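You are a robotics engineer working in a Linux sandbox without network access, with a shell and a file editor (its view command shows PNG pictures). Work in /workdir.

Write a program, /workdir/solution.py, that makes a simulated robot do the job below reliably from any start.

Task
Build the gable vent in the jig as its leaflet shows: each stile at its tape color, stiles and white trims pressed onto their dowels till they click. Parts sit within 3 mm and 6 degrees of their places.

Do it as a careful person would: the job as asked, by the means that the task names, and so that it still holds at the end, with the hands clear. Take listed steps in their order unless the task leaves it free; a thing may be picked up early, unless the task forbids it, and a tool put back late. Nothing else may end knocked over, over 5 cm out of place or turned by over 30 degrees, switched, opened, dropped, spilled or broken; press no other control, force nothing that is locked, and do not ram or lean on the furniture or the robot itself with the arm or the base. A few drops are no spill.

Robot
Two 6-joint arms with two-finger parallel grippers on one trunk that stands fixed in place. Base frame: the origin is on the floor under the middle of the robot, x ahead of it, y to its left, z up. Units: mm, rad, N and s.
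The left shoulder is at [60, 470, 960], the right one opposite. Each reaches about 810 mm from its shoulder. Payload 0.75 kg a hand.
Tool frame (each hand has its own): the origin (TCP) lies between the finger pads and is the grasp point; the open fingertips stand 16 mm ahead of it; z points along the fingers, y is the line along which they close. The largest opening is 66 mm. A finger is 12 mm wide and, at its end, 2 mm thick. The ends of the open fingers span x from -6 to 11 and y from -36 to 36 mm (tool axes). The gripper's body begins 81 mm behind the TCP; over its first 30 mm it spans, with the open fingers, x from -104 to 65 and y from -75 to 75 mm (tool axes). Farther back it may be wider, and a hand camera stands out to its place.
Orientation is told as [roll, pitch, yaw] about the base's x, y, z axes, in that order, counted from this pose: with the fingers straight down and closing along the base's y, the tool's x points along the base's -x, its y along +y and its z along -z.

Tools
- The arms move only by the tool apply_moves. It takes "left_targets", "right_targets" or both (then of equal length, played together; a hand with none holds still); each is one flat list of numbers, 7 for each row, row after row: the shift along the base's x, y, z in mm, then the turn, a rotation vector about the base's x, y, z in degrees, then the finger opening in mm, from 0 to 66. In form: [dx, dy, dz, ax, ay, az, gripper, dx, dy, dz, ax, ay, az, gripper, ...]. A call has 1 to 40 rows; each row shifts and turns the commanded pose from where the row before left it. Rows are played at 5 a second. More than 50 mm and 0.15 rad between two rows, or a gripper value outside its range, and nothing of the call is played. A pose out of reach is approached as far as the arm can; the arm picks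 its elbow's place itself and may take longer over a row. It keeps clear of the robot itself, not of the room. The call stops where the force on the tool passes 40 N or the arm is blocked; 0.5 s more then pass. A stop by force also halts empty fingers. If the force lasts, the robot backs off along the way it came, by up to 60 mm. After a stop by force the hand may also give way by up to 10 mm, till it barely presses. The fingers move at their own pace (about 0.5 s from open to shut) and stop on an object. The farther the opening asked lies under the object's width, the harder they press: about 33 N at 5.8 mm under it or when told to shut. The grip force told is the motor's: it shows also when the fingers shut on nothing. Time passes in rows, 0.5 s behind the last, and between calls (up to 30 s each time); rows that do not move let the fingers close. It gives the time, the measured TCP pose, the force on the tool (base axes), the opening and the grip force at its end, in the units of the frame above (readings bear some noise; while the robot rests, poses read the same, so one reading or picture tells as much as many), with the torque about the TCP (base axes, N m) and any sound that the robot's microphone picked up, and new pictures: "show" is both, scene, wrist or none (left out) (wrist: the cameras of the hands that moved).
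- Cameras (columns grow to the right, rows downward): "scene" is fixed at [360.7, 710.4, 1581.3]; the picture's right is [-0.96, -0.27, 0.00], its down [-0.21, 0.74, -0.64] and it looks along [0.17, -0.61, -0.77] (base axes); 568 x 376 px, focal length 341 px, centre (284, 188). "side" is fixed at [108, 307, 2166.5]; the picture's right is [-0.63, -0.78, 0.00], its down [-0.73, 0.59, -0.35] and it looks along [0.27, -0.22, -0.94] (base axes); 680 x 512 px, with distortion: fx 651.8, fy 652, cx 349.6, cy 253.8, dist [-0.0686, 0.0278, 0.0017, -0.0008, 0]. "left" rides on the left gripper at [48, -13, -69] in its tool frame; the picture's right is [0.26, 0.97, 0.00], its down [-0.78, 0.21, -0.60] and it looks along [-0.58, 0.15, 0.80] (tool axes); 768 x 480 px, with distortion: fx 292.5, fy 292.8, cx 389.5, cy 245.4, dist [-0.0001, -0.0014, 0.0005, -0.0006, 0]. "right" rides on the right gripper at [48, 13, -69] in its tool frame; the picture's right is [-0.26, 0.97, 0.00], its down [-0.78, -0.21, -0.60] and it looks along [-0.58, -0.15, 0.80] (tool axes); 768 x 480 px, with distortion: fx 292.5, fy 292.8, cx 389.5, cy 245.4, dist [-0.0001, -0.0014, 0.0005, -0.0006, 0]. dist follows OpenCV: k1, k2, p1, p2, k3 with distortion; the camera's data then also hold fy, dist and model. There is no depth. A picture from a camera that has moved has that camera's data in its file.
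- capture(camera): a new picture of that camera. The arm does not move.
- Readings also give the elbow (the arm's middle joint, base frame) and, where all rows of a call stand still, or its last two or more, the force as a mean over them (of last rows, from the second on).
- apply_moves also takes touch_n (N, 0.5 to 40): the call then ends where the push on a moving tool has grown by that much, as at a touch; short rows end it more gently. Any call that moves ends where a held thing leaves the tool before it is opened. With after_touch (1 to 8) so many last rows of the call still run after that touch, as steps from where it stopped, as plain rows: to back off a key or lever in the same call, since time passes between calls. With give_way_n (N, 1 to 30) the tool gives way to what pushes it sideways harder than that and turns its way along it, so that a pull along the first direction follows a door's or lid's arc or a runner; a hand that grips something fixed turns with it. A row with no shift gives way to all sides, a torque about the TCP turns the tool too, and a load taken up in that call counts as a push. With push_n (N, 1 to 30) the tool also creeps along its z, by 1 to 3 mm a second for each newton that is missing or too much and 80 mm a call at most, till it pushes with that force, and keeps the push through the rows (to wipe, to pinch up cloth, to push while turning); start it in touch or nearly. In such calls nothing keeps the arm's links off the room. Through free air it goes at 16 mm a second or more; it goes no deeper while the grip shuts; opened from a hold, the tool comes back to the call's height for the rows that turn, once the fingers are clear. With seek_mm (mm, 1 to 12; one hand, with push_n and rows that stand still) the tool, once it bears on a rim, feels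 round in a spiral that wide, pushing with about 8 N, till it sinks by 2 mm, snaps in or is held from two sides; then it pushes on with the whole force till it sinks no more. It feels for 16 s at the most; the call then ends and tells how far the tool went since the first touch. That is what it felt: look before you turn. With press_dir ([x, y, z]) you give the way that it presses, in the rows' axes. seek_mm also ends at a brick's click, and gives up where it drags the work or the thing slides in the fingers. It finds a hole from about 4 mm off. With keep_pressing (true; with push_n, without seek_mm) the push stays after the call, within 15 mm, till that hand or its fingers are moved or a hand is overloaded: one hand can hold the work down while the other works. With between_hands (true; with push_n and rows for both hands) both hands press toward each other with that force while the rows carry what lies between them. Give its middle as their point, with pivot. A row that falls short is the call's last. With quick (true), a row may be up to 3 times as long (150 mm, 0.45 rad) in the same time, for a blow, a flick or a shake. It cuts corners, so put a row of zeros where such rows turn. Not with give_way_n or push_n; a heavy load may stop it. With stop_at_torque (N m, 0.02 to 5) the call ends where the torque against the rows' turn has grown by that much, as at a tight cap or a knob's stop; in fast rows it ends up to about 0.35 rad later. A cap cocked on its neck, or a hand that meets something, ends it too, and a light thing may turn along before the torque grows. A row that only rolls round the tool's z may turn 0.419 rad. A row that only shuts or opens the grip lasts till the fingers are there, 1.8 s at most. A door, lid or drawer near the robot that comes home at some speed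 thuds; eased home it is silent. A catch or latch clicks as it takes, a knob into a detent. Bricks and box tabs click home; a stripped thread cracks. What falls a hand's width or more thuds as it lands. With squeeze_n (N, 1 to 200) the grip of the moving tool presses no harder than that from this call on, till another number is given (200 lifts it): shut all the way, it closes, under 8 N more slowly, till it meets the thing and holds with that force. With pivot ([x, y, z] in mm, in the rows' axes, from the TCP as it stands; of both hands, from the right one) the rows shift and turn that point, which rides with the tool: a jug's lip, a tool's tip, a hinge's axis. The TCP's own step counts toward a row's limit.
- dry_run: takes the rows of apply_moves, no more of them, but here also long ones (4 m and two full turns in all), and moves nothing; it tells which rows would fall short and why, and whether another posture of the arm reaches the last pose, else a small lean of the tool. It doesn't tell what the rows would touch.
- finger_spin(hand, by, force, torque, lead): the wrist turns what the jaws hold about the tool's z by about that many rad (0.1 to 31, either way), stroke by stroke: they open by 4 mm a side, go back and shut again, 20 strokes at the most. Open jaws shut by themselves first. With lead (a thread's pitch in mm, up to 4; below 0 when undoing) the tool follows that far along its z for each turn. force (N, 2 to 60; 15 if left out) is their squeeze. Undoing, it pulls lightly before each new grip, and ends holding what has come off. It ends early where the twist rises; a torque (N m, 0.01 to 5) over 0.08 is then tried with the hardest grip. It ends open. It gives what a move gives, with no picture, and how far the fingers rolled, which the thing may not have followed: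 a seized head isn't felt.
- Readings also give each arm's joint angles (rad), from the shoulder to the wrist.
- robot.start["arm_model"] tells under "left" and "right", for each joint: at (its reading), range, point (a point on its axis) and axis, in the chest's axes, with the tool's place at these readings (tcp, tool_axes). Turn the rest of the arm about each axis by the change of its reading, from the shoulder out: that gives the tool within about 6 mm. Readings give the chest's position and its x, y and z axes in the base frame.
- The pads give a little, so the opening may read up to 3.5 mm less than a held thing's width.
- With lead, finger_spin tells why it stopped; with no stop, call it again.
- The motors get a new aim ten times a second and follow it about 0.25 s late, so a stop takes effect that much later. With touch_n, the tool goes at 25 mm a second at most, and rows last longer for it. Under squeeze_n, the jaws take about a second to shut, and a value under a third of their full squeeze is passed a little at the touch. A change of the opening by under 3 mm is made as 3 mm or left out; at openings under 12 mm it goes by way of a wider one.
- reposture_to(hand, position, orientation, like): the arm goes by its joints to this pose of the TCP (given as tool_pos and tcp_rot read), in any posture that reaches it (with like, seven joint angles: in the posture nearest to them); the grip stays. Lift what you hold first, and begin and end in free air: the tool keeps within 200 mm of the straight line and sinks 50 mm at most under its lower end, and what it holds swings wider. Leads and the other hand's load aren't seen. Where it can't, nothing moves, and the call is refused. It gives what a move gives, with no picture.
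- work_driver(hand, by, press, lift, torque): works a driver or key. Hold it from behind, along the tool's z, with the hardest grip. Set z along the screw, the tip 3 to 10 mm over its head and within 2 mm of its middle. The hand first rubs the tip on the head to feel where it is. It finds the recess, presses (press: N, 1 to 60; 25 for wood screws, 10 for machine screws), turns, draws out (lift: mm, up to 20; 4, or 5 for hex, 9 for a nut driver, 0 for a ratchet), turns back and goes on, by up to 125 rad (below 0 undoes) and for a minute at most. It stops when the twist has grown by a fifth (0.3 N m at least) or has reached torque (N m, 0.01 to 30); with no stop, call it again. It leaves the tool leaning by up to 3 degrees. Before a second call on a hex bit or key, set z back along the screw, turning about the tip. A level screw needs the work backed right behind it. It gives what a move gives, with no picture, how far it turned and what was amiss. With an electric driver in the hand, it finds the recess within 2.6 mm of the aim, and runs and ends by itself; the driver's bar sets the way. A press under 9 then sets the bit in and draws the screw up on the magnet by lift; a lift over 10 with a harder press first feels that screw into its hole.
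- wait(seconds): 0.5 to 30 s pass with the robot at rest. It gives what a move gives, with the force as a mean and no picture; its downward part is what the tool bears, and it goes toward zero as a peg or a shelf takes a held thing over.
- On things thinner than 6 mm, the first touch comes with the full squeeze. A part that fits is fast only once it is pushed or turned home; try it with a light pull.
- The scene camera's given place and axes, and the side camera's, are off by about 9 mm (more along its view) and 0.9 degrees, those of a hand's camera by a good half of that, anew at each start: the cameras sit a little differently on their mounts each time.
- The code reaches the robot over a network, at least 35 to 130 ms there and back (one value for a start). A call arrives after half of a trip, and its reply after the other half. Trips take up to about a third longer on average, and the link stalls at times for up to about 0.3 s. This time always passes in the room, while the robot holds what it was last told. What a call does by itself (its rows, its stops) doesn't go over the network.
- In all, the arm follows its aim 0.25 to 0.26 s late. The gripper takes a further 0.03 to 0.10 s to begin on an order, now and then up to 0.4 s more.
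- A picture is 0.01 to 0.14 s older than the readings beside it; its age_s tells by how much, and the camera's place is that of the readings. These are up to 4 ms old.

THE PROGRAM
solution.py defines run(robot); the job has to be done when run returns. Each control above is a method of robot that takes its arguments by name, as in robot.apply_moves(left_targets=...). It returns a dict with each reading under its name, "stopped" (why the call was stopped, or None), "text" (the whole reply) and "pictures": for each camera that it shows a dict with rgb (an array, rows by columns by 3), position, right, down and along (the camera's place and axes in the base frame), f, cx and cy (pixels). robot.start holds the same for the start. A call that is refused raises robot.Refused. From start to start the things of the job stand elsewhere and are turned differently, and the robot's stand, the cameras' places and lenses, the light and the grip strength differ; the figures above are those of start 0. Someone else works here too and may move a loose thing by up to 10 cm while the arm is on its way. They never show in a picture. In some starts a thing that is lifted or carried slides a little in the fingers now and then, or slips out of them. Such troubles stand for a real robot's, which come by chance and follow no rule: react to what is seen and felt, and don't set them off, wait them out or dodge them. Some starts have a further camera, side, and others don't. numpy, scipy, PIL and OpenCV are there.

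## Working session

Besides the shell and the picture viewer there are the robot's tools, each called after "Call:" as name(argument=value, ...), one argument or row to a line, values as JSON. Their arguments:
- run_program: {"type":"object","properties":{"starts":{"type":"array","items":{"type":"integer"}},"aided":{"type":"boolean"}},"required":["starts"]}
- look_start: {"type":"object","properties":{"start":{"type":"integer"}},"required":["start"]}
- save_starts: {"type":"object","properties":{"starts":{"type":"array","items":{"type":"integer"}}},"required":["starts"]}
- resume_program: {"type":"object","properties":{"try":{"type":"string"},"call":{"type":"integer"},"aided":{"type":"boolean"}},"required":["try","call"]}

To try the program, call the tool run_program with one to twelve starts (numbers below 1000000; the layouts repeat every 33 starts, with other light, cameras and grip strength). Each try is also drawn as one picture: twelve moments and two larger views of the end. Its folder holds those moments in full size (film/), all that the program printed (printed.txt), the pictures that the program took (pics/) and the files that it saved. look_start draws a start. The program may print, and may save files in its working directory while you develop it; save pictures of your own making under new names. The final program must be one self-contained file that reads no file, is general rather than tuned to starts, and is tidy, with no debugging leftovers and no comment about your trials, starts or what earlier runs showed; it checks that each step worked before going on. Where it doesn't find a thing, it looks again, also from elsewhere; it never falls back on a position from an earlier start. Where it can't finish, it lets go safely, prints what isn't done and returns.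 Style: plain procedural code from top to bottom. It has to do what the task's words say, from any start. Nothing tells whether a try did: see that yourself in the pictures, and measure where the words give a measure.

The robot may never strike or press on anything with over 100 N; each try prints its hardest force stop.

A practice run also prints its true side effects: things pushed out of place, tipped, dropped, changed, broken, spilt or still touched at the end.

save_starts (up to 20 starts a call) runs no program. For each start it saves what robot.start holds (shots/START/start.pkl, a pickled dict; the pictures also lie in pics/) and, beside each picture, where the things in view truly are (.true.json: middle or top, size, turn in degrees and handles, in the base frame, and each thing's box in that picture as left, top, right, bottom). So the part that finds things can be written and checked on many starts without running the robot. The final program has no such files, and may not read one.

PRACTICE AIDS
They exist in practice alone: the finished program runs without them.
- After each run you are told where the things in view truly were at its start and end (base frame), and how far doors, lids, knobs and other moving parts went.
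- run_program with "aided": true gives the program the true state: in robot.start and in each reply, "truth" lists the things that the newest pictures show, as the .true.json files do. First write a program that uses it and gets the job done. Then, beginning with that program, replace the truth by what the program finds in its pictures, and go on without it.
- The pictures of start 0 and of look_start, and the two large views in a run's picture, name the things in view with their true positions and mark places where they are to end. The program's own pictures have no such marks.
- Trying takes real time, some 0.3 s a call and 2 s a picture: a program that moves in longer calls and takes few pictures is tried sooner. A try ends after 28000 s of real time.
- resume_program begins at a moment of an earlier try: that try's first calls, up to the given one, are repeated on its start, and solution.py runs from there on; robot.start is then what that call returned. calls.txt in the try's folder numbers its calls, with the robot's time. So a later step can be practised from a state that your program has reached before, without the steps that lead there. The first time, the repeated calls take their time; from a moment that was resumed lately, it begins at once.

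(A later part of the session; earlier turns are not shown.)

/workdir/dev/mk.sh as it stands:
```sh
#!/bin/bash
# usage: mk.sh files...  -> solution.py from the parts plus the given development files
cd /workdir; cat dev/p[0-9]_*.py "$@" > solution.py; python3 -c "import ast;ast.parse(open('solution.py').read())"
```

```bash
cd /workdir; cat dev/p7_find.py
```

```text
# ---------------------------------------------------------------- finding things

TABLE_AREA = (230.0, 900.0, -760.0, 760.0)
RACK_LOAD = ("slat",) * 5 + ("end board",) * 2


def edge_field(image, floor):
    """The edges of an image as doubled-angle vectors that level off at length 1."""
    gx, gy = (cv2.Sobel(image, cv2.CV_32F, *d, scale=0.125).reshape(image.shape[:2] + (-1,)) for d in ((1, 0), (0, 1)))
    a, b = (gx * gx - gy * gy).sum(2), 2 * (gx * gy).sum(2)
    return np.dstack([a, b]) / (np.hypot(a, b) + floor ** 2)[..., None]


def overhead(views, z, area, material, cell):
    """Edges and material on a level plane as seen from straight above, averaged over the views."""
    x, y = np.meshgrid(np.arange(area[0], area[1], cell), np.arange(area[2], area[3], cell))
    points = np.dstack([x, y, np.full_like(x, z)])
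    total, weights = np.zeros(x.shape + (3,), np.float32), np.zeros(x.shape, np.float32)
    for view in views:
        pixels, depth = project(view, view.T, points)
        seen = cv2.erode(((sample(view.free, pixels) > 0.99) & (depth > 40)).astype(np.uint8), np.ones((3, 3)))
        steep = (view.T[2, 3] - z) / np.linalg.norm(points - view.T[:3, 3], axis=2)
        weight = seen * ramp(steep, 0.3, 0.9) ** 2 * np.minimum(view.fx * cell / np.maximum(depth, 1), 1.5)
        if material == WOOD:
            stuff = sample(view.stuff[..., [WOOD, BLUE, GREEN]].sum(2).clip(0, 1), pixels)
            near = cv2.dilate(stuff, np.ones((3, 3)))
        else:
            near = sample(np.ascontiguousarray(view.stuff[..., WHITE]), pixels)
            light = sample(view.light, pixels)
            usual = cv2.GaussianBlur(light * near * seen, (0, 0), 45 / cell) / (cv2.GaussianBlur(near * seen, (0, 0), 45 / cell) + 1e-3)
            stuff = near * ramp(light - usual, 0.02, 0.25)
            near = cv2.dilate(stuff, np.ones((5, 5)))
        field = edge_field(sample(view.feature, pixels), 0.04) * near[..., None]
        total += np.dstack([field, stuff]) * weight[..., None]
        weights += weight
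    return total / (weights + 0.05)[..., None]


def overhead_pattern(outlines, yaw, cell, blur):
    """What `overhead` should show for flat outlines turned by yaw, scaled to give about 1 for a full match."""
    turned = [o @ spin(EZ, yaw)[:2, :2].T / cell for o in outlines]
    half = np.ceil(np.abs(np.vstack(turned)).max(0)).astype(int) + 8
    mask = np.zeros((2 * half[1] + 1, 2 * half[0] + 1), np.uint8)
    for o in turned:
        cv2.fillConvexPoly(mask, cv2.convexHull(((o + half) * 16).astype(np.int32)), 255, cv2.LINE_8, 4)
    mask = cv2.GaussianBlur(mask.astype(np.float32) / 255, (0, 0), 0.8)
    field = cv2.GaussianBlur(edge_field(mask, 0.2), (0, 0), blur)
    band = cv2.GaussianBlur(mask, (0, 0), blur) - cv2.GaussianBlur(mask, (0, 0), blur + 3)
    return np.dstack([field / np.linalg.norm(field, axis=2).sum(), band / np.abs(band).sum()]), half


def likely_moves(bodies, views, area, count, yaws=range(0, 180, 3), cell=2.5, blur=0.8):
    """Moves on the table that would bring these bodies, as one, to where the views show something like them."""
    centre = np.mean([middle_of(b)[:2] for b in bodies], 0)
    outlines = [carry(b.T, block)[:, :2] - centre for b in bodies for block in b.shape.blocks]
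    z = np.mean([corners_of(b)[:, 2].max() for b in bodies])
    rim = np.linalg.norm(np.vstack(outlines), axis=1).max() + 10 * cell
    area = np.array(area) + rim * np.array([-1, 1, -1, 1])
    image = overhead(views, z, area, bodies[0].shape.material, cell)
    found = []
    for yaw in yaws:
        pattern, half = overhead_pattern(outlines, yaw, cell, blur)
        score = cv2.matchTemplate(image, pattern, cv2.TM_CCORR)
        for row, column in np.argwhere((score == cv2.dilate(score, np.ones((9, 9)))) & (score > 0.15)):
            found.append((float(score[row, column]), area[0] + cell * (column + half[0]), area[2] + cell * (row + half[1]), yaw))
    best = []
    for score, x, y, yaw in sorted(found, reverse=True):
        if len(best) < count and all(np.hypot(x - b[1], y - b[2]) > 22 or abs((yaw - b[3] + 90) % 180 - 90) > 20 for b in best):
            best.append((score, x, y, yaw))
    return [(score, flat(x, y, 0, yaw) @ shift(-centre[0], -centre[1], 0)) for score, x, y, yaw in best]


def half_turn(bodies):
    centre = np.mean([middle_of(b) for b in bodies], 0)
    return shift(centre) @ spin(EZ, 180) @ shift(-centre)


def best_views(views, point, count=4):
    """The views that show a point from nearest."""
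    rated = []
    for view in views:
        pixels, depth = project(view, view.T, point + 40 * np.vstack([np.eye(3)[:2], -np.eye(3)[:2], np.zeros(3)]))
        rated.append((sample(view.free, pixels[:, None])[:, 0] * (depth > 40)).mean() / np.linalg.norm(point - view.T[:3, 3]))
    return [views[i] for i in np.argsort(rated)[::-1][:count] if rated[i] > 0]


def stuff_share(result, body, stuff):
    """Share of a body's edge points of one stuff that were found again."""
    hits = [e.hit[e.stuff == stuff] > 0.12 for e in result.edges if e.body is body]
    return np.concatenate(hits + [np.zeros(1)]).mean()


def face_share(views, body, others):
    """Share of a body's visible faces that the views show in its material."""
    shape, good = body.shape, []
    spots = shape.lo + (shape.hi - shape.lo) * (0.15 + 0.7 * np.array(
        [(x, y, z) for x in np.linspace(0, 1, 15) for y in (0, 0.5, 1) for z in (0, 0.5, 1)]))
    for view in views:
        points = carry(body.T, spots)
        for other in others:
            points = points[~hidden_by(other.shape.planes, carry(inv(other.T), view.T[:3, 3]), carry(inv(other.T), points))]
        if len(points):
            pixels, depth = project(view, view.T, points[:, None])
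            stuff = sample(view.stuff[..., [WOOD, BLUE, GREEN] if shape.material == WOOD else [WHITE] * 3].max(2), pixels)
            good += list(stuff[(sample(view.free, pixels) > 0.99) & (depth > 15)] > 0.5)
    return np.mean(good) if good else 0.0


def resting_poses(kind):
    """The ways in which a part can lie on the table, the usual one first."""
    shape = SHAPES[kind]
    rolls = {"slat": (90,), "end board": (90, 0)}.get(kind, (0, 90, -90) if "stile" in kind else (0, 90))
    poses = [spin(EX, roll) @ shift(-(shape.lo + shape.hi) / 2) for roll in rolls]
    return [shift(0, 0, TABLE_Z - corners_of(make_body(kind, T))[:, 2].min()) @ T for T in poses]


def overlap(a, b):
    """How deep (mm) the middle parts of two bodies reach into each other."""
    return -box_clearance(placed_balls(a.T, part_balls(a.shape)) * (1, 1, 1, 0.87), boxes_of([b]))


def search_part(world, kind, views, area, rests, count=3):
    """The best matches for a part of this kind, as (share of edges found, number found, pose)."""
    others = [b for b in standing(world) if b.solid]
    matches = []
    for rest in rests:
        part = make_body(kind, rest)
        for _, move in likely_moves([part], views, area, count + sum(p.shape.material == part.shape.material for p in world.parts) // 3):
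            for T in [move @ rest] + [move @ half_turn([make_body(kind, rest)]) @ rest] * (kind in ("blue stile", "green stile", "end board")):
                part.T = T
                near = best_views(views, middle_of(part))
                if not near or any(overlap(part, b) > 7 for b in others if b.kind not in ("frame", "leaflet")):
                    continue
                result = fit(near, [part], [tie(part, (6, 6, 6, 2, 2, 2))], (10, 6, 3, 1.5), others)
                share, found = support(result)
                tape = stuff_share(result, part, BLUE if kind == "blue stile" else GREEN) if "stile" in kind else 1.0
                faces = face_share(near, part, others)
                world.note("search", near[0], result, kind, middle_of(part), heading(part.T), _, share, found, tape, faces)  #dev
                if share > 0.55 and found > 60 and tape > 0.4 and faces > 0.8:
                    matches.append((share + 0.3 * tape, found, part.T))
    return sorted(matches, key=lambda m: -m[0])


def fit_rack(world, rack, load, views, widths=(10, 6, 3, 1.5)):
    """Fits the rack by the parts that stand in it. Gives the smallest and the mean share of their edges found."""
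    ties = [tie(rack, (8, 8, 1.5, 0.5, 0.5, 4))] + [tie(p, (2.5, 0.6, 0.5, 1, 0.3, 0.5), to=rack) for p in load]
    ties += [view_tie(v) for v in views[1:]]
    others = [rack] + [b for b in standing(world, load + [rack]) if b.solid]
    told = [v.T for v in views]
    result = fit(views, load, ties, widths, others)
    shares = [support(result, p)[0] for p in load]
    world.note("rack", views[0], result, rack.T[:3, 3], heading(rack.T), np.array(shares), result.total)  #dev
    for view, T in zip(views, told):
        view.T = T
    return np.array(shares)


def search_rack(world, rack, load, views, area):
    """Moves the rack and its load to where the views show them. Gives whether they were found."""
    group = load + [rack]
    start, best = [b.T for b in group], (0.0, [b.T for b in group])
    turn = half_turn(load)
    for _, move in likely_moves(load, views, area, 3):
        for way in (move, move @ turn):
            for body, T in zip(group, start):
                body.T = way @ T
            near = best_views(views, middle_of(rack))
            shares = fit_rack(world, rack, load, near) if near else np.zeros(1)
            if shares.min() > 0.4 and shares.min() + shares.mean() > best[0]:
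                best = shares.min() + shares.mean(), [b.T for b in group]
    for body, T in zip(group, best[1]):
        body.T = T
    return best[0] > 0


def search_leaflet(world, views):
    """The leaflet's pose: where its white border stands out most, behind the frame."""
    leaflet = make_body("leaflet")
    x, y, yaw = (a.ravel() for a in np.meshgrid(np.arange(120, 330, 10), np.arange(-300, 301, 10), np.arange(-120, -59, 4)))
    poses = np.tile(np.eye(4), (len(x), 1, 1))
    poses[:, :3, :3], poses[:, :3, 3] = turns(2, np.radians(yaw)), world.frame.T[:3, 3] + np.column_stack([x, y, 0 * x])
    rim = np.array([(u, v) for u in (-1, 1) for v in np.linspace(-0.9, 0.9, 7)] + [(u, v) for v in (-1, 1) for u in np.linspace(-0.9, 0.9, 7)])
    score = np.zeros(len(poses))
    for view in views:
        light = np.dstack([cv2.GaussianBlur(view.light, (0, 0), 2.5), view.stuff[..., WHITE], view.free])
        sides = []
        for grow in (-12, 12):
            up = 151 + rim[:, 1] * (151 + grow)
            spots = np.column_stack([rim[:, 0] * (210 + grow), 0.5 * up, 0.866 * up, 0 * up])
            pixels, depth = project(view, view.T, placed_balls(poses, spots)[..., :3])
            sides.append(sample(light, pixels) * (depth > 40)[..., None])
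        inner, outer = sides
        score += ((np.clip(inner[..., 0] - outer[..., 0], -0.25, 0.25) + 0.2 * (inner[..., 1] - 1))
                  * (np.minimum(inner[..., 2], outer[..., 2]) > 0.99)).sum(1)
    leaflet.T = poses[np.argmax(score)]
    near = best_views(views, middle_of(leaflet))
    result = fit(near, [leaflet], [tie(leaflet, (10, 10, 1, 1, 0.5, 4))], (14, 8, 5, 3, 2), [b for b in standing(world) if b.solid])
    world.note("leaflet", near[0], result, leaflet.T[:3, 3], heading(leaflet.T), score.max(), *support(result))  #dev
    return leaflet if support(result)[0] > 0.3 else None


# ---------------------------------------------------------------- getting to know the place

def look_from(world, arm, target, eye):
    """Takes a picture of the target from as near the wished place of the camera as the arm gets."""
    target = np.array(target, float)
    far = np.linalg.norm(eye - target)
    q = view_points(world, arm, target, (0.8 * far, 1.2 * far), (0, 60), 2500)
    miss = np.linalg.norm((tool_at(arm, q) @ arm.mount)[:, :3, 3] - eye, axis=1) + 12 * np.abs(q - arm.q).max(1)
    for goal in q[np.argsort(miss)[:5]]:
        corners = route(world, arm, goal)
        if corners is not None:
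            for corner in corners:
                swing(world, arm, corner)
            break
    return take_view(world, arm)


def spot_frame(world, view, area, yaws):
    """Looks for the frame in one view. Gives the pose that the frame seems to have in it, or None."""
    frame, best = make_body("frame", flat(0, 0, TABLE_Z, 0)), (0.0, None)
    told = view.T
    for _, move in likely_moves([frame], [view], area, 3, yaws, 4.0, 1.6):
        for yaw in (0, 180):
            frame.T, view.T = move @ flat(0, 0, TABLE_Z, yaw), told
            result = fit([view], [frame], [tie(view, (15, 4), about=carry(inv(told), frame.T[:3, 3]))], (20, 14, 8, 5, 3, 1.5, 1))
            share, count = support(result)
            tape = max(stuff_share(result, frame, BLUE), stuff_share(result, frame, GREEN))
            world.note("spot", view, result, frame.T[:3, 3], heading(frame.T), _, share, count, tape)  #dev
            if share > 0.55 and count > 150 and tape > 0.4 and result.total > best[0]:
                best = result.total, told @ inv(view.T) @ frame.T
    view.T = told
    return best[1]


def find_frame(world, arm):
    """Looks over the table till the frame shows."""
    side = 1 if arm.side == "left" else -1
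    for x, y, back in ((500, 30, 130), (500, 30 + 120 * side, 60), (560, 30 - 100 * side, 200), (420, 30, 100), (540, 280 * side, 120)):
        view = look_from(world, arm, (x, y, TABLE_Z), np.array([x - back, y + 130 * side, TABLE_Z + 370]))
        seen = spot_frame(world, view, (x - 220, x + 220, y - 300, y + 300), range(0, 180, 4))
        if seen is not None:
            world.frame.T = flat(seen[0, 3], seen[1, 3], TABLE_Z, heading(seen))
            return True
    return False


def learn_arm(world, arm, arms):
    """Measures an arm's errors from views of the frame in widely different postures."""
    centre = world.frame.T[:3, 3]
    options, chosen, views = view_points(world, arm, centre, (220, 340), (5, 48), 3000), [], []
    while len(views) < 6 and len(chosen) < 14:
        spread = np.linalg.norm((options[:, None] - np.array(chosen or [arm.q])) * (2, 2, 2, 1, 2, 1), axis=2).min(1)
        chosen.append(options[np.argmax(spread) if chosen else np.argmin(spread)])
        corners = route(world, arm, chosen[-1])
        if corners is None:
            continue
        for corner in corners:
            swing(world, arm, corner)
        view = take_view(world, arm)
        if len(views) < 2 or not sight_frame(world, view, (5, 2.5)):
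            yaw = int(heading(world.frame.T))
            seen = spot_frame(world, view, np.repeat(world.frame.T[:2, 3], 2) + (-80, 80, -80, 80), range(yaw - 16, yaw + 17, 4))
            if seen is None:
                continue
            view.T = world.frame.T @ inv(seen) @ view.T
            if not sight_frame(world, view, (5, 2.5)):
                continue
        views.append(view)
        calibrate(world, arms, move_frame=True)
    if len(views) < 4:
        raise Setback("the %s camera does not make out the frame" % arm.side)
    measure_fingers(arm, views[:4])
    calibrate(world, arms, move_frame=True)
    return views


def refresh(views):
    for view in views:
        view.T = tool_at(view.arm, view.q) @ view.arm.mount


def survey(world, arm, shuffle=0.0):
    """Pictures of an arm's side of the table."""
    side = 1 if arm.side == "left" else -1
    x, y = world.frame.T[:2, 3]
    near, far = y + side * 270, max(side * y + 400, 480) * side
    views = []
    for target, offset in (((x - 10, near), (-60, -110)), ((x + 70, near), (-30, 60)), ((x - 20, far), (-70, 110)),
                           ((x + 120, far), (-40, -40)), ((x + 40, (near + far) / 2), (-170, 0))):
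        target = np.r_[target + shuffle * world.dice.normal(0, 60, 2), TABLE_Z + 20]
        views.append(look_from(world, arm, target, target + (offset[0], side * offset[1], 310)))
    return views


def find_loose(world, kind, views, area, count=1, every_way=False):
    """Adds up to so many parts of a kind that the views show lying about. Gives them."""
    found = []
    for share, _, T in search_part(world, kind, views, area, resting_poses(kind)[:None if every_way else 1], count + 2):
        part = make_body(kind, T)
        if len(found) < count and all(overlap(part, other) < 7 for other in found):
            found.append(part)
    world.parts += found
    return found


def find_rack(world, views):
    rack = make_body("rack", flat(0, 0, TABLE_Z, 0))
    load = [make_body(kind, flat(0, 34 * k - 102, TABLE_Z + 6, 0)) for k, kind in enumerate(RACK_LOAD)]
    if search_rack(world, rack, load, views, TABLE_AREA):
        for part in load:
            part.rack = rack
        world.fixtures.append(rack)
        world.parts += load


def find_all(world, views):
    """Adds whatever is still missing from the picture of the table. Gives whether all is found now."""
    def missing(kind, count=1):
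        return count - sum(b.kind == kind for b in world.fixtures + world.parts)

    if missing("rack"):
        find_rack(world, views)
    if missing("leaflet"):
        world.fixtures += filter(None, [search_leaflet(world, views)])
    loose = (("blue stile", 1), ("green stile", 1), ("long trim", 2), ("short trim", 2))
    for kind, count in loose:
        for every_way in (False, True):
            if missing(kind, count):
                find_loose(world, kind, views, TABLE_AREA, missing(kind, count), every_way)
    return not any(missing(*each) for each in loose + (("rack", 1), ("leaflet", 1)))
```

```bash
cd /workdir; cat dev/p8_plan.py
```

```text
# ---------------------------------------------------------------- where the parts go

def make_seat(kind, T, depth, clicks=False):
    """A place in the frame's axes. The part goes in along its own z, and is guided over the last `depth` mm."""
    return Bag(kind=kind, T=T, depth=depth, clicks=clicks, part=None)


def leaflet_steps():
    """The seats, step by step; within a step the ones that others would hinder come first."""
    top, across = FRAME_H + STILE_H, spin(EZ, 90)
    slot = shift(0, 0, FRAME_H) @ spin(EY, -SLAT_LEAN) @ shift(0, 0, 4 * np.tan(np.radians(SLAT_LEAN))) @ across
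    return [
        [make_seat(kind, shift(0, y, FRAME_H), 14.0, True) for kind, y in (("green stile", 79), ("blue stile", -79))],
        [make_seat("end board", shift(x, 0, FRAME_H) @ across, STILE_H) for x in (END_SLOT_X, -END_SLOT_X)],
        [make_seat("slat", shift(x, 0, 0) @ slot, 57.5) for x in SLOT_X[::-1]],
        [make_seat("long trim", shift(0, y, top), DOWEL_H, True) for y in (DOWEL_Y, -DOWEL_Y)],
        [make_seat("short trim", shift(x, 0, top) @ across, DOWEL_H, True) for x in (END_SLOT_X, -END_SLOT_X)]]


def twins(kind):
    """Turns after which a part looks and fits the same."""
    middle = (SHAPES[kind].lo + SHAPES[kind].hi) / 2
    axes = [] if "stile" in kind else [EX, EY, EZ] if kind == "slat" else [EZ]
    return [np.eye(4)] + [shift(middle) @ spin(axis, 180) @ shift(-middle) for axis in axes]


# ---------------------------------------------------------------- ways to hold a part

def grasp_at(tip, approach, closing, width, cost):
    """The grasp with the fingertips at a point, and the same with the hand turned round."""
    return [(pose(np.column_stack([np.cross(y, approach), y, approach]), tip - FINGER_TIP * approach), width, cost)
            for y in (closing, -closing)]


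def face_grasps(shape, closing, angles, step):
    """Grasps on two opposite faces; `closing` is the part's axis between them."""
    size, middle, up = shape.hi - shape.lo, (shape.lo + shape.hi) / 2, 3 - closing
    weight = 4.5e-6 * size.prod()
    rows = []
    for angle in np.radians(angles):
        approach = np.sin(angle) * EX - np.cos(angle) * np.eye(3)[up]
        for depth in (28.0, 17.0) if size[up] > 40 and np.cos(angle) > 0.5 and closing == 1 else (min(28.0, size[up] - 4),):
            rise = -np.cos(angle) * (depth - size[up] / 2)
            length = min(30.0, (size[up] / 2 - rise * np.sign(np.cos(angle))) / max(abs(np.cos(angle)), 0.01))
            for x in np.arange(-6, 7) * step:
                tip = middle + (x + 0.5 * length * approach[0]) * EX + rise * np.eye(3)[up]
                strain = weight * abs(x) / (5.5 * length + 44)
                if max(abs(tip[0]), abs(x) + 0.5 * length * abs(approach[0])) < size[0] / 2 - 7 and strain < 0.9:
                    cost = 8 * strain ** 2 + abs(x) / 80 + (30 - length) / 20
                    rows += grasp_at(tip, approach, np.eye(3)[closing], size[closing], cost)
    return rows


def dowel_grasps(shape):
    """Grasps on a dowel, which leave the hand free to lean any way."""
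    rows = []
    for lo, hi in shape.boxes[1:]:
        for bearing in np.radians(np.arange(0, 360, 15)):
            for lean in np.radians([35, 50, 62]):
                level = np.array([np.cos(bearing), np.sin(bearing), 0])
                approach = np.sin(lean) * level - np.cos(lean) * EZ
                tip = np.r_[(lo + hi)[:2] / 2, lo[2] + 1.5 + 5 * np.sin(lean)] + 4 * level
                strain = 4.5e-6 * (shape.hi - shape.lo).prod() * abs(tip[0]) * (abs(level[0]) / 60 + 1 / 260)
                if strain < 0.9:
                    rows += grasp_at(tip, approach, np.cross(EZ, level), 6.0, 4 + 8 * strain ** 2)
    return rows


def make_grasps(kind):
    shape = SHAPES[kind]
    step = 20.0 if shape.hi[0] > 100 else 18.0
    rows = face_grasps(shape, 1, list(range(-70, 71, 10)) + [90, -90, 120, -120, 150, -150, 180], step)
    rows += [(T, width, cost + 1) for T, width, cost in face_grasps(shape, 2, range(0, 360, 30), 2 * step)]
    rows += dowel_grasps(shape)
    T, width, cost = (np.array(column) for column in zip(*rows))
    keep = box_clearance(placed_balls(T, BODY_BALLS), boxes_of([make_body(kind)])) > 6
    return Bag(T=T[keep], width=width[keep], cost=np.tile(cost[keep], (2, 1)), passes=None)


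def grasps_of(world, kind):
    if kind not in world.grasps:
        world.grasps[kind] = make_grasps(kind)
    return world.grasps[kind]


# ---------------------------------------------------------------- planning the way from hand to hand

FINGER_GAP = 4.0
BACK_OFF = 45.0


def posture_cost(q):
    room = leeway(q)
    return np.where(room > 0, 2.5 * ramp(-room, -0.22, 0) ** 2 + ramp(np.abs(q[..., 3]), 1.2, 2.9), np.inf)


def reach_cost(arm, tools, *others):
    """Joint readings and cost for tool poses from which the tool also has to glide to the other poses."""
    q = joints_for(arm, tools)
    cost = posture_cost(q)
    for other in others:
        beside = joints_for(arm, other)
        cost = np.where(np.abs(beside - q).max(-1) < 0.7, np.maximum(cost, posture_cost(beside)), np.inf)
    return q, cost


def hand_room(world, arm, q, openings, but):
    """Room round the empty hand and its arm; the hand's body counts as a little larger than it is."""
    room = np.zeros(len(q))
    for opening in np.unique(openings):
        hand = np.vstack([finger_balls(opening), BODY_BALLS + (0, 0, 0, 5)])
        for rows in np.array_split(np.flatnonzero(openings == opening), len(q) // 1500 + 1):
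            room[rows] = room_clearance(world, arm_balls(arm, q[rows], hand), but) if len(rows) else 0
    return room


def resting_costs(world, arm, part, poses):
    """Cost of each grasp for taking the part up from, or setting it down at, each of these poses."""
    grasps = grasps_of(world, part.kind)
    tools = np.array(poses)[:, None] @ grasps.T
    q, cost = reach_cost(arm, tools, shift(0, 0, 40) @ tools, tools @ shift(0, 0, -BACK_OFF))
    ok = np.isfinite(cost) & (tools[..., 2, 2] < -0.2) & (np.abs(tools[..., 2, 1]) < 0.6)
    openings = np.broadcast_to(np.minimum(grasps.width + 2 * FINGER_GAP, WIDE_OPEN), ok.shape)[ok]
    room = np.full(ok.shape, -1.0)
    room[ok] = hand_room(world, arm, q[ok], openings, [part])
    return np.where(room > 0.3, cost + 1.5 * ramp(-room, -2.2, 0), np.inf)


def seating_costs(world, arm, part, seat):
    """For each grasp: the cost of seating the part, the twin to use and the height at which to let go."""
    grasps, place = grasps_of(world, part.kind), world.frame.T @ seat.T
    best = Bag(cost=np.full(len(grasps.T), np.inf), twin=np.zeros(len(grasps.T), int), height=np.zeros(len(grasps.T)))
    for k, twin in enumerate(twins(part.kind)):
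        for height in (1.0,) if seat.clicks else np.arange(2, seat.depth - 18, 6):
            tools = place @ shift(0, 0, height) @ twin @ grasps.T
            q, cost = reach_cost(arm, tools, place @ shift(0, 0, seat.depth + 10) @ twin @ grasps.T, tools @ shift(0, 0, -BACK_OFF))
            cost += 2.5 * height / seat.depth
            rows = np.flatnonzero((cost < best.cost) & (tools[:, :3, 2] @ place[:3, 2] < -0.2))
            rows = rows[hand_room(world, arm, q[rows], grasps.width[rows] + 6, [part]) > 1.0]
            best.cost[rows], best.twin[rows], best.height[rows] = cost[rows], k, height
    return best


def rough_hand(opening):
    fingers = [(0, side * (opening / 2 + 0.18 * (FINGER_TIP - z)), z, 6 + 0.24 * (FINGER_TIP - z))
               for side in (-1, 1) for z in (10, -4, -22, -46)]
    return np.vstack([fingers, BODY_BALLS[[0, 2, 4, 5, 7, 9, 10, 12]] + (0, 0, 0, 8)])


def find_passes(world, kind):
    """Which left grasp can take over from which right one, and at which poses of the part."""
    grasps, count = grasps_of(world, kind), 700
    x = world.frame.T[0, 3]
    poses = np.tile(np.eye(4), (count, 1, 1))
    poses[:, :3, :3] = Rotation.from_quat(world.dice.normal(size=(count, 4))).as_matrix()
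    poses[:, :3, 3] = world.dice.uniform((x - 90, -120, 880), (x + 20, 120, 990), (count, 3))
    poses = poses @ shift(-(SHAPES[kind].lo + SHAPES[kind].hi) / 2)
    poses = poses[placed_balls(poses, part_balls(SHAPES[kind]))[..., 2].min(1) > 850]
    tools = poses[:, None] @ grasps.T
    fits = [(leeway(joints_for(arm, tools)) > 0.12) & (carry_tools(tools, -120)[..., 2] > 890) for arm in world.arms]
    ways = fits[0].T.astype(np.float32) @ fits[1].astype(np.float32)
    hands = np.array([placed_balls(T, rough_hand(min(w + 20, WIDE_OPEN))) for T, w in zip(grasps.T, grasps.width)], np.float32)
    hands[..., :3] -= hands[..., :3].mean((0, 1))
    room = np.full(ways.shape, -1.0)
    for i in range(len(hands)):
        room[i, ways[i] > 1] = ball_clearance(hands[ways[i] > 1], hands[i]) if (ways[i] > 1).any() else []
    return Bag(poses=poses, fits=fits, cost=np.where(room > 6, 3 + 3 / np.maximum(ways, 1) + ramp(-room, -16, -6), np.inf))


def carry_tools(tools, z):
    return tools[..., :3, 3] + z * tools[..., :3, 2]


def free_places(world, part):
    """Poses in which the part could be set down on the table, clear of everything."""
    x, balls = world.frame.T[0, 3], part_balls(part.shape)
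    poses = np.array([flat(x + dx, y, 0, yaw) @ rest for rest in resting_poses(part.kind)[:1]
                      for dx in (-80, -20, 40) for y in range(-540, 541, 60) for yaw in range(0, 360, 30)])
    spots = placed_balls(poses, balls)
    good = (box_clearance(spots, boxes_of(standing(world, [part]))) > 22) & (spots[..., 0].min(1) > x - 125)
    return world.dice.permutation(poses[good])[:260]


def plan_ways(world, part, seat, by_table):
    """For each arm and grasp: what it costs to get the part seated from there, and the next move."""
    grasps = grasps_of(world, part.kind)
    if grasps.passes is None:
        grasps.passes = find_passes(world, part.kind)
    seating = [seating_costs(world, arm, part, seat) for arm in world.arms]
    ways = Bag(seating=seating, cost=np.array([s.cost for s in seating]) + 2 * grasps.cost)
    ways.move, ways.choice = np.full(ways.cost.shape, "seat", object), np.zeros(ways.cost.shape, int)

    def offer(a, move, costs):
        total = costs.min(1) + grasps.cost[a]
        better = total < ways.cost[a]
        ways.cost[a, better], ways.move[a, better], ways.choice[a, better] = total[better], move, costs.argmin(1)[better]

    ways.places = free_places(world, part) if by_table else []
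    resting = [resting_costs(world, arm, part, ways.places) for arm in world.arms] if len(ways.places) else None
    for _ in range(3):
        offer(0, "pass", grasps.passes.cost + ways.cost[1])
        offer(1, "pass", grasps.passes.cost.T + ways.cost[0])
        if resting is not None:
            onward = np.min([(resting[a] + ways.cost[a]).min(1) for a in (0, 1)], 0)
            for a in (0, 1):
                offer(a, "set down", resting[a].T + onward + 4)
    return ways


def skewed_poses(part):
    """The part's pose and, with their costs, poses into which closing fingers would turn it on the table."""
    skews = (0,) if part.rack is not None or "stile" in part.kind else (0, -14, 14, -27, 27)
    centre = middle_of(part)
    return [shift(centre) @ spin(EZ, skew) @ shift(-centre) @ part.T for skew in skews], np.abs(skews) / 4.0


def plan_pick(world, parts, ways):
    """The cheapest way to take up one of the parts."""
    best = Bag(cost=np.inf)
    for part in parts:
        poses, extra = skewed_poses(part)
        for a, arm in enumerate(world.arms):
            costs = resting_costs(world, arm, part, poses) + ways.cost[a] + extra[:, None]
            k, g = np.unravel_index(np.argmin(costs), costs.shape)
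            if costs[k, g] < best.cost:
                best = Bag(cost=costs[k, g], part=part, arm=arm, grasp=g, skew=heading(poses[k] @ inv(part.T)))
    return best
```

```bash
cd /workdir; cat dev/p9_handle.py dev/xlib.py dev/x6.py
```

```text
# ---------------------------------------------------------------- taking, passing and setting down

def holder(world, part):
    return next((arm for arm in world.arms if arm.held is part), None)


def grasp_in_hand(world, arm):
    """The planned grasp that is nearest to how the part sits in the hand."""
    grasps, now = grasps_of(world, arm.held.kind), inv(arm.hold)
    return int(np.argmin(np.linalg.norm(grasps.T[:, :3, 3] - now[:3, 3], axis=1)
                         + 50 * np.linalg.norm(grasps.T[:, :3, :3] - now[:3, :3], axis=(1, 2))))


def best_opening(world, arm, part, tool, width, widest=12):
    """The opening that leaves the fingers most room between the part and its neighbours."""
    gaps = np.arange(3.0, widest + 1)
    openings = np.minimum(width + 2 * gaps, WIDE_OPEN)
    others = boxes_of(standing(world, [part]))
    room = [box_clearance(placed_balls(tool, finger_balls(opening)), others) for opening in openings]
    return openings[np.argmax(np.minimum(gaps, np.array(room) + 1.5) + 0.01 * gaps)]


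def close_on(world, arm, part, grasp, width):
    set_grip(world, arm, 0)
    print("      closed", arm.side, round(arm.opening, 1), "of", width, "squeeze", arm.squeeze)  #dev
    if not width - 4 < arm.opening < width + 2.5:
        set_grip(world, arm, width + 16)
        raise Setback("the fingers did not close on the %s" % part.kind)
    arm.held, arm.hold, arm.width = part, inv(grasp), width
    part.T = tool_at(arm) @ arm.hold


def let_go(world, arm, up=0.0):
    """Opens the hand and draws it back."""
    part, arm.held = arm.held, None
    set_grip(world, arm, best_opening(world, arm, part, tool_at(arm), arm.width, 8))
    glide(world, arm, shift(0, 0, up) @ tool_at(arm) @ shift(0, 0, -BACK_OFF), 8)


def see_resting(world, part, views):
    """Checks that a part still rests where it was thought to, and measures it there."""
    start = part.T
    if part.rack is not None:
        load = [part] + [p for p in world.parts if p.rack is part.rack and p is not part]
        starts = [(b, b.T) for b in load + [part.rack]]
        seen = fit_rack(world, part.rack, load, views, COARSE)[0] > 0.55
    else:
        starts = [(part, start)]
        prior = dict(sigma=(6, 6, 2, 1.5, 1.5, 3), axes=start[:3, :3].T)
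        seen = fit_from(world, part, [start], views, prior) > 0.5
    print("      resting", part.kind, err6(part.T, start), seen)  #dev
    if not seen:
        for body, T in starts:
            body.T = T
        part.astray = True
        raise Setback("the %s is no longer where it was" % part.kind)


def pick_up(world, plan):
    arm, part, grasps = plan.arm, plan.part, grasps_of(world, plan.part.kind)
    grasp, width = grasps.T[plan.grasp], grasps.width[plan.grasp]

    def tool():
        return shift(middle_of(part)) @ spin(EZ, plan.skew) @ shift(-middle_of(part)) @ part.T @ grasp

    arm.grip = WIDE_OPEN
    side_view = go_and_look(world, arm, part, distances=(150, 280))
    see_resting(world, part, [side_view])
    travel(world, arm, shift(0, 0, 42) @ tool() @ shift(0, 0, -15))
    see_resting(world, part, [take_view(world, arm), side_view])
    arm.grip = WIDE_OPEN if abs(plan.skew) > 1 else best_opening(world, arm, part, tool(), width)
    glide(world, arm, shift(0, 0, 33) @ tool() @ shift(0, 0, -5))
    settle(world, arm, shift(0, 0, 33) @ tool() @ shift(0, 0, -5), 1.5, 4)
    part.astray = True
    glide(world, arm, tool(), 6)
    if settle(world, arm, tool(), 1.3, 3) > 4:
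        raise Setback("the hand does not get round the %s" % part.kind)
    close_on(world, arm, part, grasp, width)
    part.rack, part.astray = None, False
    glide(world, arm, shift(0, 0, 42) @ tool_at(arm), 5)


def passing_pose(world, giver, taker, grasp, opening):
    """A pose of the held part at which the other hand can take it with this grasp, or None."""
    part, passes = giver.held, grasps_of(world, giver.held.kind).passes
    poses, best = passes.poses, None
    for spread in (1.0, 0.5, 0.0):
        given, taken = poses @ inv(giver.hold), poses @ grasp
        q1, cost1 = reach_cost(giver, given, given @ shift(0, 0, -BACK_OFF))
        q2, cost2 = reach_cost(taker, taken, taken @ shift(0, 0, -BACK_OFF - 20))
        lever = (carry(np.eye(4), poses[:, :3, 3]) - given[:, :3, 3])[:, :2]
        cost = cost1 + cost2 + (poses[:, 2, 3] - 880) / 150 + np.linalg.norm(lever, axis=1) / 100
        good = []
        for k in np.argsort(cost)[:min(25, np.isfinite(cost).sum())]:
            balls1, balls2 = own_balls(giver, q1[k]), arm_balls(taker, q2[k], hand_balls(opening))
            links = min(ball_clearance(balls1[-6:], balls2), ball_clearance(balls2[-6:], balls1))
            if min(room_clearance(world, np.vstack([balls1, balls2])) - 15, links) > 15 and poses[k, 0, 3] > world.frame.T[0, 3] - 110:
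                good.append(poses[k])
        if not good:
            return best
        best = good[0]
        poses = np.array([best] + [nudged(T, spread * world.dice.normal(0, (25, 25, 25, 0.25, 0.25, 0.25)), T[:3, 3])
                                   for T in good[:4] for _ in range(80)])
    return best


def pass_over(world, giver, index):
    part, taker, grasps = giver.held, other_arm(world, giver), grasps_of(world, giver.held.kind)
    grasp, width = grasps.T[index], grasps.width[index]
    opening = min(width + 22, WIDE_OPEN)
    place = passing_pose(world, giver, taker, grasp, opening)
    if place is None:
        raise Setback("no room to pass the %s over" % part.kind)
    travel(world, giver, place @ inv(giver.hold))
    taker.grip = WIDE_OPEN
    own_view = take_view(world, giver)
    side_view = go_and_look(world, taker, part, [own_view], distances=(140, 260))
    see_held(world, giver, [side_view, own_view])
    taker.grip = max(opening, 45)
    travel(world, taker, part.T @ grasp @ shift(0, 0, -BACK_OFF - 20))
    see_held(world, giver, [take_view(world, taker), side_view, take_view(world, giver)])
    target = part.T @ grasp
    if ball_clearance(placed_balls(target, hand_balls(opening)), placed_balls(tool_at(giver), hand_balls(giver.opening))) < 3:
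        raise Setback("the hands would meet")
    taker.grip = opening
    glide(world, taker, target @ shift(0, 0, -34))
    settle(world, taker, target @ shift(0, 0, -34), 2.0, 3)
    glide(world, taker, target, 7)
    settle(world, taker, target, 1.2, 4)
    close_on(world, taker, part, grasp, width)
    let_go(world, giver)
    glide(world, giver, tool_at(giver) @ shift(0, 0, -20))


def set_down(world, arm, place):
    part = arm.held
    travel(world, arm, shift(0, 0, 35) @ place @ inv(arm.hold))
    own_view = take_view(world, arm)
    see_held(world, arm, [own_view, go_and_look(world, other_arm(world, arm), part, [own_view], distances=(150, 450))])
    glide(world, arm, shift(0, 0, 8) @ place @ inv(arm.hold), 6)
    settle(world, arm, shift(0, 0, 8) @ place @ inv(arm.hold), 1.5, 4)
    glide(world, arm, shift(0, 0, -1.5) @ place @ inv(arm.hold), 3, learn=0)
    part.T, arm.hold = place, inv(tool_at(arm)) @ place
    let_go(world, arm, 20)


# ---------------------------------------------------------------- putting parts in

STIFFNESS = np.array([80.0, 170.0, 150.0, 30.0, 60.0, 10.0]) * 1000
FEELING_ROUND = ((0, 0), (0, 0), (1.3, 0), (-1.3, 0), (0, 1.3), (0, -1.3))


def offsets_from(place, part):
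    """How far the two ends of a part are from where they belong, in the seat's axes."""
    ends = np.array([(-0.7, 0, 0), (0.7, 0, 0)]) * part.shape.hi
    return carry(inv(place) @ part.T, ends) - ends


def sink(world, arm, place, rim, goal):
    """Lowers the held part along the seat's axis till it is at the goal height or goes no farther."""
    def tool(height):
        return place @ shift(0, 0, height) @ inv(arm.hold)

    def height():
        return (tool_at(arm)[:3, 3] - tool(0)[:3, 3]) @ place[:3, 2]

    stalls = 0
    while height() > goal + 1 and stalls < 3:
        before = height()
        stride = 6 if before > rim - 6 else 12
        glide(world, arm, tool(max(goal, before - stride) - 2.5 * stalls), 3, learn=0)
        if height() > rim - 4:
            arm.sag += 0.5 * (joints_for(arm, tool(height())) - arm.q)
        stalls = stalls + 1 if before - height() < 1.2 else 0
        print("      sink", offsets_from(place, arm.held).round(1).ravel(), "force", arm.force)  #dev


def put_in(world, arm, seat, twin, release):
    """Guides the held part into its seat and lets go of it there."""
    part, observer, place, rim = arm.held, other_arm(world, arm), world.frame.T @ seat.T, seat.depth
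    arm.hold = arm.hold @ inv(twin)

    def tool(height, aside=(0, 0)):
        return place @ shift(*aside, height) @ inv(arm.hold)

    def look():
        see_held(world, arm, [take_view(world, arm), take_view(world, observer)], built(world))
        print("      seen at", offsets_from(place, part).round(1).ravel())  #dev

    travel(world, arm, tool(rim + 24))
    settle(world, arm, tool(rim + 24), 2.0, 2)
    arm.claims = list(joints_for(arm, np.array([tool(rim), tool(release), tool(release) @ shift(0, 0, -BACK_OFF)])))
    observer.grip = WIDE_OPEN
    own_view = take_view(world, arm)
    see_held(world, arm, [own_view, go_and_look(world, observer, part, [own_view], built(world))], built(world))
    for aside in FEELING_ROUND:
        if leeway(joints_for(arm, tool(release))) < -0.04:
            break
        glide(world, arm, tool(rim + 5), 5)
        settle(world, arm, tool(rim + 5), 1.2, 3)
        look()
        settle(world, arm, tool(rim + 3, aside), 0.8, 6)
        sink(world, arm, place @ shift(*aside, 0), rim, max(release, rim - 18))
        look()
        if offsets_from(place, part)[:, 2].max() < max(release + 4, rim - 11):
            sink(world, arm, place, rim, release)
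            seat.part, part.astray = part, True
            let_go(world, arm)
            return
        glide(world, arm, place @ shift(0, 0, 14) @ inv(place) @ tool_at(arm), 4, learn=0)
    raise Setback("the %s does not go in" % part.kind)


def pushing_pose(world, part, point, way):
    """The arm and tool pose that best put shut fingertips on a point, to push along `way`."""
    count, best = 1500, (np.inf, None, None)
    z = unit(way + world.dice.normal(0, 0.55, (count, 3)))
    x = unit(np.cross(world.dice.normal(size=(count, 3)), z))
    tools = np.tile(np.eye(4), (count, 1, 1))
    tools[:, :3, :3] = np.stack([x, np.cross(z, x), z], -1)
    tools[:, :3, 3] = point - FINGER_TIP * z - way * (5 * np.abs(x @ way))[:, None]
    for arm in world.arms:
        q, cost = reach_cost(arm, tools, shift(-30 * way) @ tools, shift(12 * way) @ tools)
        cost += 6 * (1 - z @ way) + 2 * np.abs(x @ way) + 0.25 * np.abs(q - arm.q).max(1)
        rows = np.flatnonzero(np.isfinite(cost) & (z @ way > 0.45))
        rows = rows[hand_room(world, arm, q[rows], np.zeros(len(rows)), [part]) > 1.5]
        if len(rows) and cost[rows].min() < best[0]:
            best = cost[rows].min(), arm, tools[rows[np.argmin(cost[rows])]]
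    if best[1] is None:
        raise Setback("the %s cannot be reached for pressing" % part.kind)
    return best[1:]


def bear_down(world, arm, way, force, free):
    """Builds up a push along `way` without side force. Ends early at a click."""
    snaps, asked = world.snaps, np.zeros(3)
    for level in np.minimum(np.arange(5.0, force + 15, 5), force):
        tip = carry_tools(tool_at(arm, arm.q + 1e-4 * np.eye(7, 6)), FINGER_TIP)
        felt = free - arm.force
        more = level * way - felt
        more = 0.6 * more + 0.4 * (more @ way) * way
        joints = solve(arm, arm.aim) + 1e4 * (tip[:6] - tip[6]) @ (more * min(1, 8 / np.linalg.norm(more))) / STIFFNESS
        stopped = send(world, arm, [chain(arm, joints)[2]] + [chain(arm, joints)[2]] * 2)
        world.log.append(("press", arm.side, arm.q, solve(arm, arm.aim), arm.force))  #dev
        print("      press", level, (free - arm.force).round(0), carry_tools(tool_at(arm), 16).round(1))  #dev
        if stopped or world.snaps > snaps or np.linalg.norm(np.cross(tip[6] - arm.spot, way)) > 7:
            return


def push(world, seat, x, force):
    """Pushes on the part's top, so far along it, towards its seat."""
    part, place = seat.part, world.frame.T @ seat.T
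    y = {"blue stile": -3, "green stile": 3}.get(part.kind, 0)
    point, way = carry(part.T, (x, y, part.shape.hi[2])), -place[:3, 2]
    arm, tool = pushing_pose(world, part, point, way)
    arm.grip = 0
    travel(world, arm, shift(-26 * way) @ tool)
    glide(world, arm, shift(-5 * way) @ tool, 7)
    settle(world, arm, shift(-5 * way) @ tool, 1.2, 4)
    free = arm.force
    glide(world, arm, shift((offsets_from(place, part)[:, 2].mean() + 1) * way) @ tool, 3, learn=0)
    arm.spot = carry_tools(tool_at(arm), FINGER_TIP)
    bear_down(world, arm, way, force, free)
    glide(world, arm, shift(-30 * way) @ tool, 6, learn=0)
    arm.grip = WIDE_OPEN


def see_seated(world, seat, arms):
    """Measures a part that was let go in its seat. Gives the offsets of its ends."""
    part, place = seat.part, world.frame.T @ seat.T
    last, part.T, views = part.T, place, []
    for arm in arms:
        arm.grip = WIDE_OPEN
        views.append(go_and_look(world, arm, part, views, built(world, part), (120, 260)))
    starts = [place, last] + [place @ shift(0, 0, h) for h in np.arange(6, seat.depth + 1, 7)]
    if fit_from(world, part, starts, views, dict(sigma=(2, 2, 4, 3, 3, 1.5)), built(world, part), 0.75) < 0.42:
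        raise Setback("the %s is not seen in its seat" % part.kind)
    print("      seated at", offsets_from(place, part).round(1).ravel())  #dev
    return offsets_from(place, part)


def drive_home(world, seat, snaps):
    """Pushes a part that is in its seat till it is all the way down and, if it is one that clicks, has clicked."""
    part = seat.part
    reach = {"end board": 55, "slat": 45, "short trim": 30}.get(part.kind, 65)
    for attempt, force in enumerate((26, 32, 36, 44, 44, 0) if seat.clicks else (6, 10, 14, 18, 0)):
        offsets = see_seated(world, seat, world.arms)
        heights = offsets[:, 2]
        if np.abs(offsets[:, :2]).max() > (3.0 if seat.clicks else 6.0) or heights.max() > seat.depth - 2:
            break
        if heights.max() < 1.6 and (not seat.clicks or world.snaps > snaps):
            part.T, part.placed, part.astray = world.frame.T @ seat.T, True, False
            return
        if force:
            end = np.sign(heights[1] - heights[0]) if np.ptp(heights) > 1.5 else (0, 1, -1)[attempt % 3]
            push(world, seat, end * reach, force)
    raise Setback("the %s is not home" % part.kind)


# ---------------------------------------------------------------- the job

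def next_move(world, seat):
    """Does the next thing that brings a part towards the seat."""
    parts = [p for p in world.parts if p.kind == seat.kind and not p.placed]
    arm = next((a for a in world.arms if a.held is not None), None)
    for by_table in (False, True):
        ways = plan_ways(world, arm.held if arm else parts[0], seat, by_table)
        if arm is None:
            plan = plan_pick(world, parts, ways)
        else:
            a, index = world.arms.index(arm), grasp_in_hand(world, arm)
            plan = Bag(cost=ways.cost[a, index], arm=arm, grasp=index)
        if plan.cost < 11:
            break
    if not np.isfinite(plan.cost):
        raise Setback("no way found for the %s" % seat.kind)
    print("  plan", seat.kind, plan.arm.side, gtxt(grasps_of(world, seat.kind), plan.grasp), round(plan.cost, 1), "pick" if arm is None else ways.move[a, index])  #dev
    world.trying = [(plan.arm, plan.grasp)]
    if arm is None:
        pick_up(world, plan)
    elif ways.move[a, index] == "pass":
        world.trying = [(other_arm(world, arm), ways.choice[a, index])]
        pass_over(world, arm, ways.choice[a, index])
    elif ways.move[a, index] == "set down":
        set_down(world, arm, ways.places[ways.choice[a, index]])
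    else:
        snaps = world.snaps
        put_in(world, arm, seat, twins(seat.kind)[ways.seating[a].twin[index]], ways.seating[a].height[index])
        arm.claims = []
        drive_home(world, seat, snaps)


def get_to_know(world):
    """Finds the frame, measures both arms against it and finds all the parts."""
    left, right = world.arms
    stand = make_zone((-400, 180, -620, 620, 500, 875), *[(-10, 130, y - 70, y + 70, 800, 1010) for y in (-470, 470)])
    world.fixtures = [stand, make_zone((230, 1000, -800, 800, 700, 830), (640, 1000, -450, 450, 700, 1020))]
    for arm in world.arms:
        take_command(world, arm)
    park(world, right)
    if not (find_frame(world, left) or find_frame(world, right)):
        raise Setback("the frame was not found")
    x, y = world.frame.T[:2, 3]
    unknown = make_zone((230, 1000, -800, 800, 700, 810), (x + 170, 1000, y - 400, y + 400, 700, 880), (x + 215, 1000, y - 400, y + 400, 700, 1020))
    world.fixtures = [stand, world.frame, unknown]
    views = []
    for count, arm in enumerate(world.arms):
        park(world, other_arm(world, arm))
        views += learn_arm(world, arm, world.arms[:count + 1]) + survey(world, arm)
    for _ in range(3):
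        refresh(views)
        if find_all(world, views):
            break
        views += survey(world, left, 1.0) + survey(world, right, 1.0)
    if any(b.kind == "leaflet" for b in world.fixtures):
        world.fixtures = [b for b in world.fixtures if b is not unknown]

# ================= development helpers
import pickle, time, builtins
_LOG=open('log.txt','w',buffering=1)
def print(*a): builtins.print(*a,file=_LOG)
np.set_printoptions(precision=2, suppress=True, linewidth=200)
NAMES={'screen frame':'frame','blue taped stile':'blue stile','green taped stile':'green stile','cedar slat':'slat','slat rack':'rack','gable vent leaflet':'leaflet'}
def truth_list(t): return t['things'] if isinstance(t,dict) else t
def dev_world(robot):
    world=Bag(robot=robot,arms=[make_arm(s,robot.start) for s in('left','right')],dice=np.random.default_rng(0),snaps=0,log=[],n=0)
    world.truth=truth_list(robot.start['truth']) if robot.start.get('truth') else None
    world.note=make_note(world)
    return world
def dump(world,name):
    w=Bag(**{k:v for k,v in vars(world).items() if k not in('robot','note')}); w.grasps={}
    pickle.dump(w,open(name,'wb'))
def overlay(view, res=None, bodies=(), sc=1.0, crop=None):
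    im=view.rgb[:,:,::-1].copy()
    im=np.where(view.free[...,None]>0.99,im,im//2+np.array([40,0,0],np.uint8))
    im=cv2.resize(im,None,fx=sc,fy=sc,interpolation=cv2.INTER_CUBIC)
    es=[e for e in res.edges if e.view is view] if res is not None else [visible_edges(view,b,bodies) for b in bodies]
    for e in es:
        if not len(e.at): continue
        px=project(view,view.T,carry(e.body.T,e.at))[0]
        hit=getattr(e,'hit',np.ones(len(px)))
        for p,hh in zip(px,hit):
            q=(p+0.5)*sc-0.5
            cv2.circle(im,(int(q[0]*16),int(q[1]*16)),int(16*0.8),(255,255,0) if hh>0.12 else (255,0,255),-1,cv2.LINE_AA,4)
    if crop: im=im[int(crop[1]*sc):int(crop[3]*sc),int(crop[0]*sc):int(crop[2]*sc)]
    return im

import re
RESUME=None
class Counting:
    def __init__(s,r): s.r=r; s.n=0; s.start=r.start; s.Refused=r.Refused
    def __getattr__(s,k):
        def f(**kw):
            s.n+=1; r=getattr(s.r,k)(**kw)
            x=[l for l in r.get('text','').split('\n') if l and not re.match(r'(time|left_|right_|chest|left joints|right joints|truth)',l)] if k not in('capture','dry_run') else []
            if x: print('  >>',s.n,' | '.join(x)[:260])
            return r
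        return f
def mark(world,name):
    world.calls=world.robot.n; dump(world,name+'.pkl'); print('MARK',name,world.calls)
def make_note(world):
    def note(name,view,result,*more):
        world.n+=1
        print('  ',world.n,name,*[m if isinstance(m,str) else np.round(m,2) for m in more])
        cv2.imwrite(f'v{world.n:03d}_{name}.jpg',overlay(view,result))
    return note
def run(robot):
    robot=Counting(robot)
    if RESUME:
        world=pickle.load(open('/workdir/runs/'+RESUME+'.pkl','rb')); world.robot=robot; robot.n=world.calls; world.note=make_note(world)
    else: world=dev_world(robot)
    try: main(world)
    finally: dump(world,'world.pkl')
def part_of(world,kind,k=0): return [p for p in world.parts if p.kind==kind][k]
def err6(A,B): D=inv(B)@A; return np.r_[D[:3,3],np.degrees(rotvec(D))].round(1)
def truth_now(world,kind):
    r=world.robot.capture(camera='scene')
    return [(t['centre'],t['yaw'],t.get('tilt'),t['foot_top_z']) for t in truth_list(r['truth']) if NAMES.get(t['name'],t['name'])==kind]
def save_view(v,name): pickle.dump(dict(rgb=v.rgb,T=v.T,free=v.free>0.5,side=v.arm.side,q=v.q,lens=v.arm.lens,opening=v.opening),open(name+'.pkl','wb'))
def xviews(world,arm,c,dist,tilts,n,name,sight=False):
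    Q=view_points(world,arm,np.array(c,float),dist,tilts,3000); E=(tool_at(arm,Q)@arm.mount)[:,:3,3]; chosen=[0]
    for k in range(n-1): chosen.append(np.argmax(np.linalg.norm(E[:,None]-E[chosen],axis=2).min(1)))
    for k,i in enumerate(chosen):
        try: travel(world,arm,tool_at(arm,Q[i]))
        except Setback as e: print('skip',e); continue
        save_view(take_view(world,arm),f'{name}{k:02d}')
def dump_fit(world,part,starts,views,prior,anchors):
    B=[part,*anchors]+[b for b in standing(world,[part,*anchors]) if b.solid]
    pickle.dump(dict(bodies=[(b.kind,b.T) for b in B],anchors=len(anchors),starts=starts,prior=prior,views=[dict(rgb=cv2.imencode('.png',v.rgb)[1],T=v.T,free=np.packbits(v.free>0.5),side=v.arm.side,q=v.q,lens=v.arm.lens,opening=v.opening) for v in views]),open(f'f{world.n+1:03d}.pkl','wb'))
def gtxt(G,g):
    T=G.T[g]; tip=carry(T,(0,0,8)); return f"w{G.width[g]:.0f}x{tip[0]:.0f}a{np.degrees(np.arctan2(T[0,2],-T[2,2])):.0f}"
def seats(): return [(s.kind,s.T) for st in leaflet_steps() for s in st]
def main(world):
    if not RESUME:
        world.frame=make_body('frame',flat(500,0,740,-90)); world.parts=[]; world.grasps={}; world.steps=leaflet_steps()
        get_to_know(world); mark(world,'known')
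    for k,seat in enumerate([s for st in world.steps for s in st]):
        if seat.part is not None and seat.part.placed: continue
        while seat.part is None or not seat.part.placed: next_move(world,seat)
        mark(world,f'seat{k}')
```

```bash
cd /workdir; dev/mk.sh dev/xlib.py dev/x6.py; grep -n "^RESUME" solution.py
```

```text
2010:RESUME=None
```

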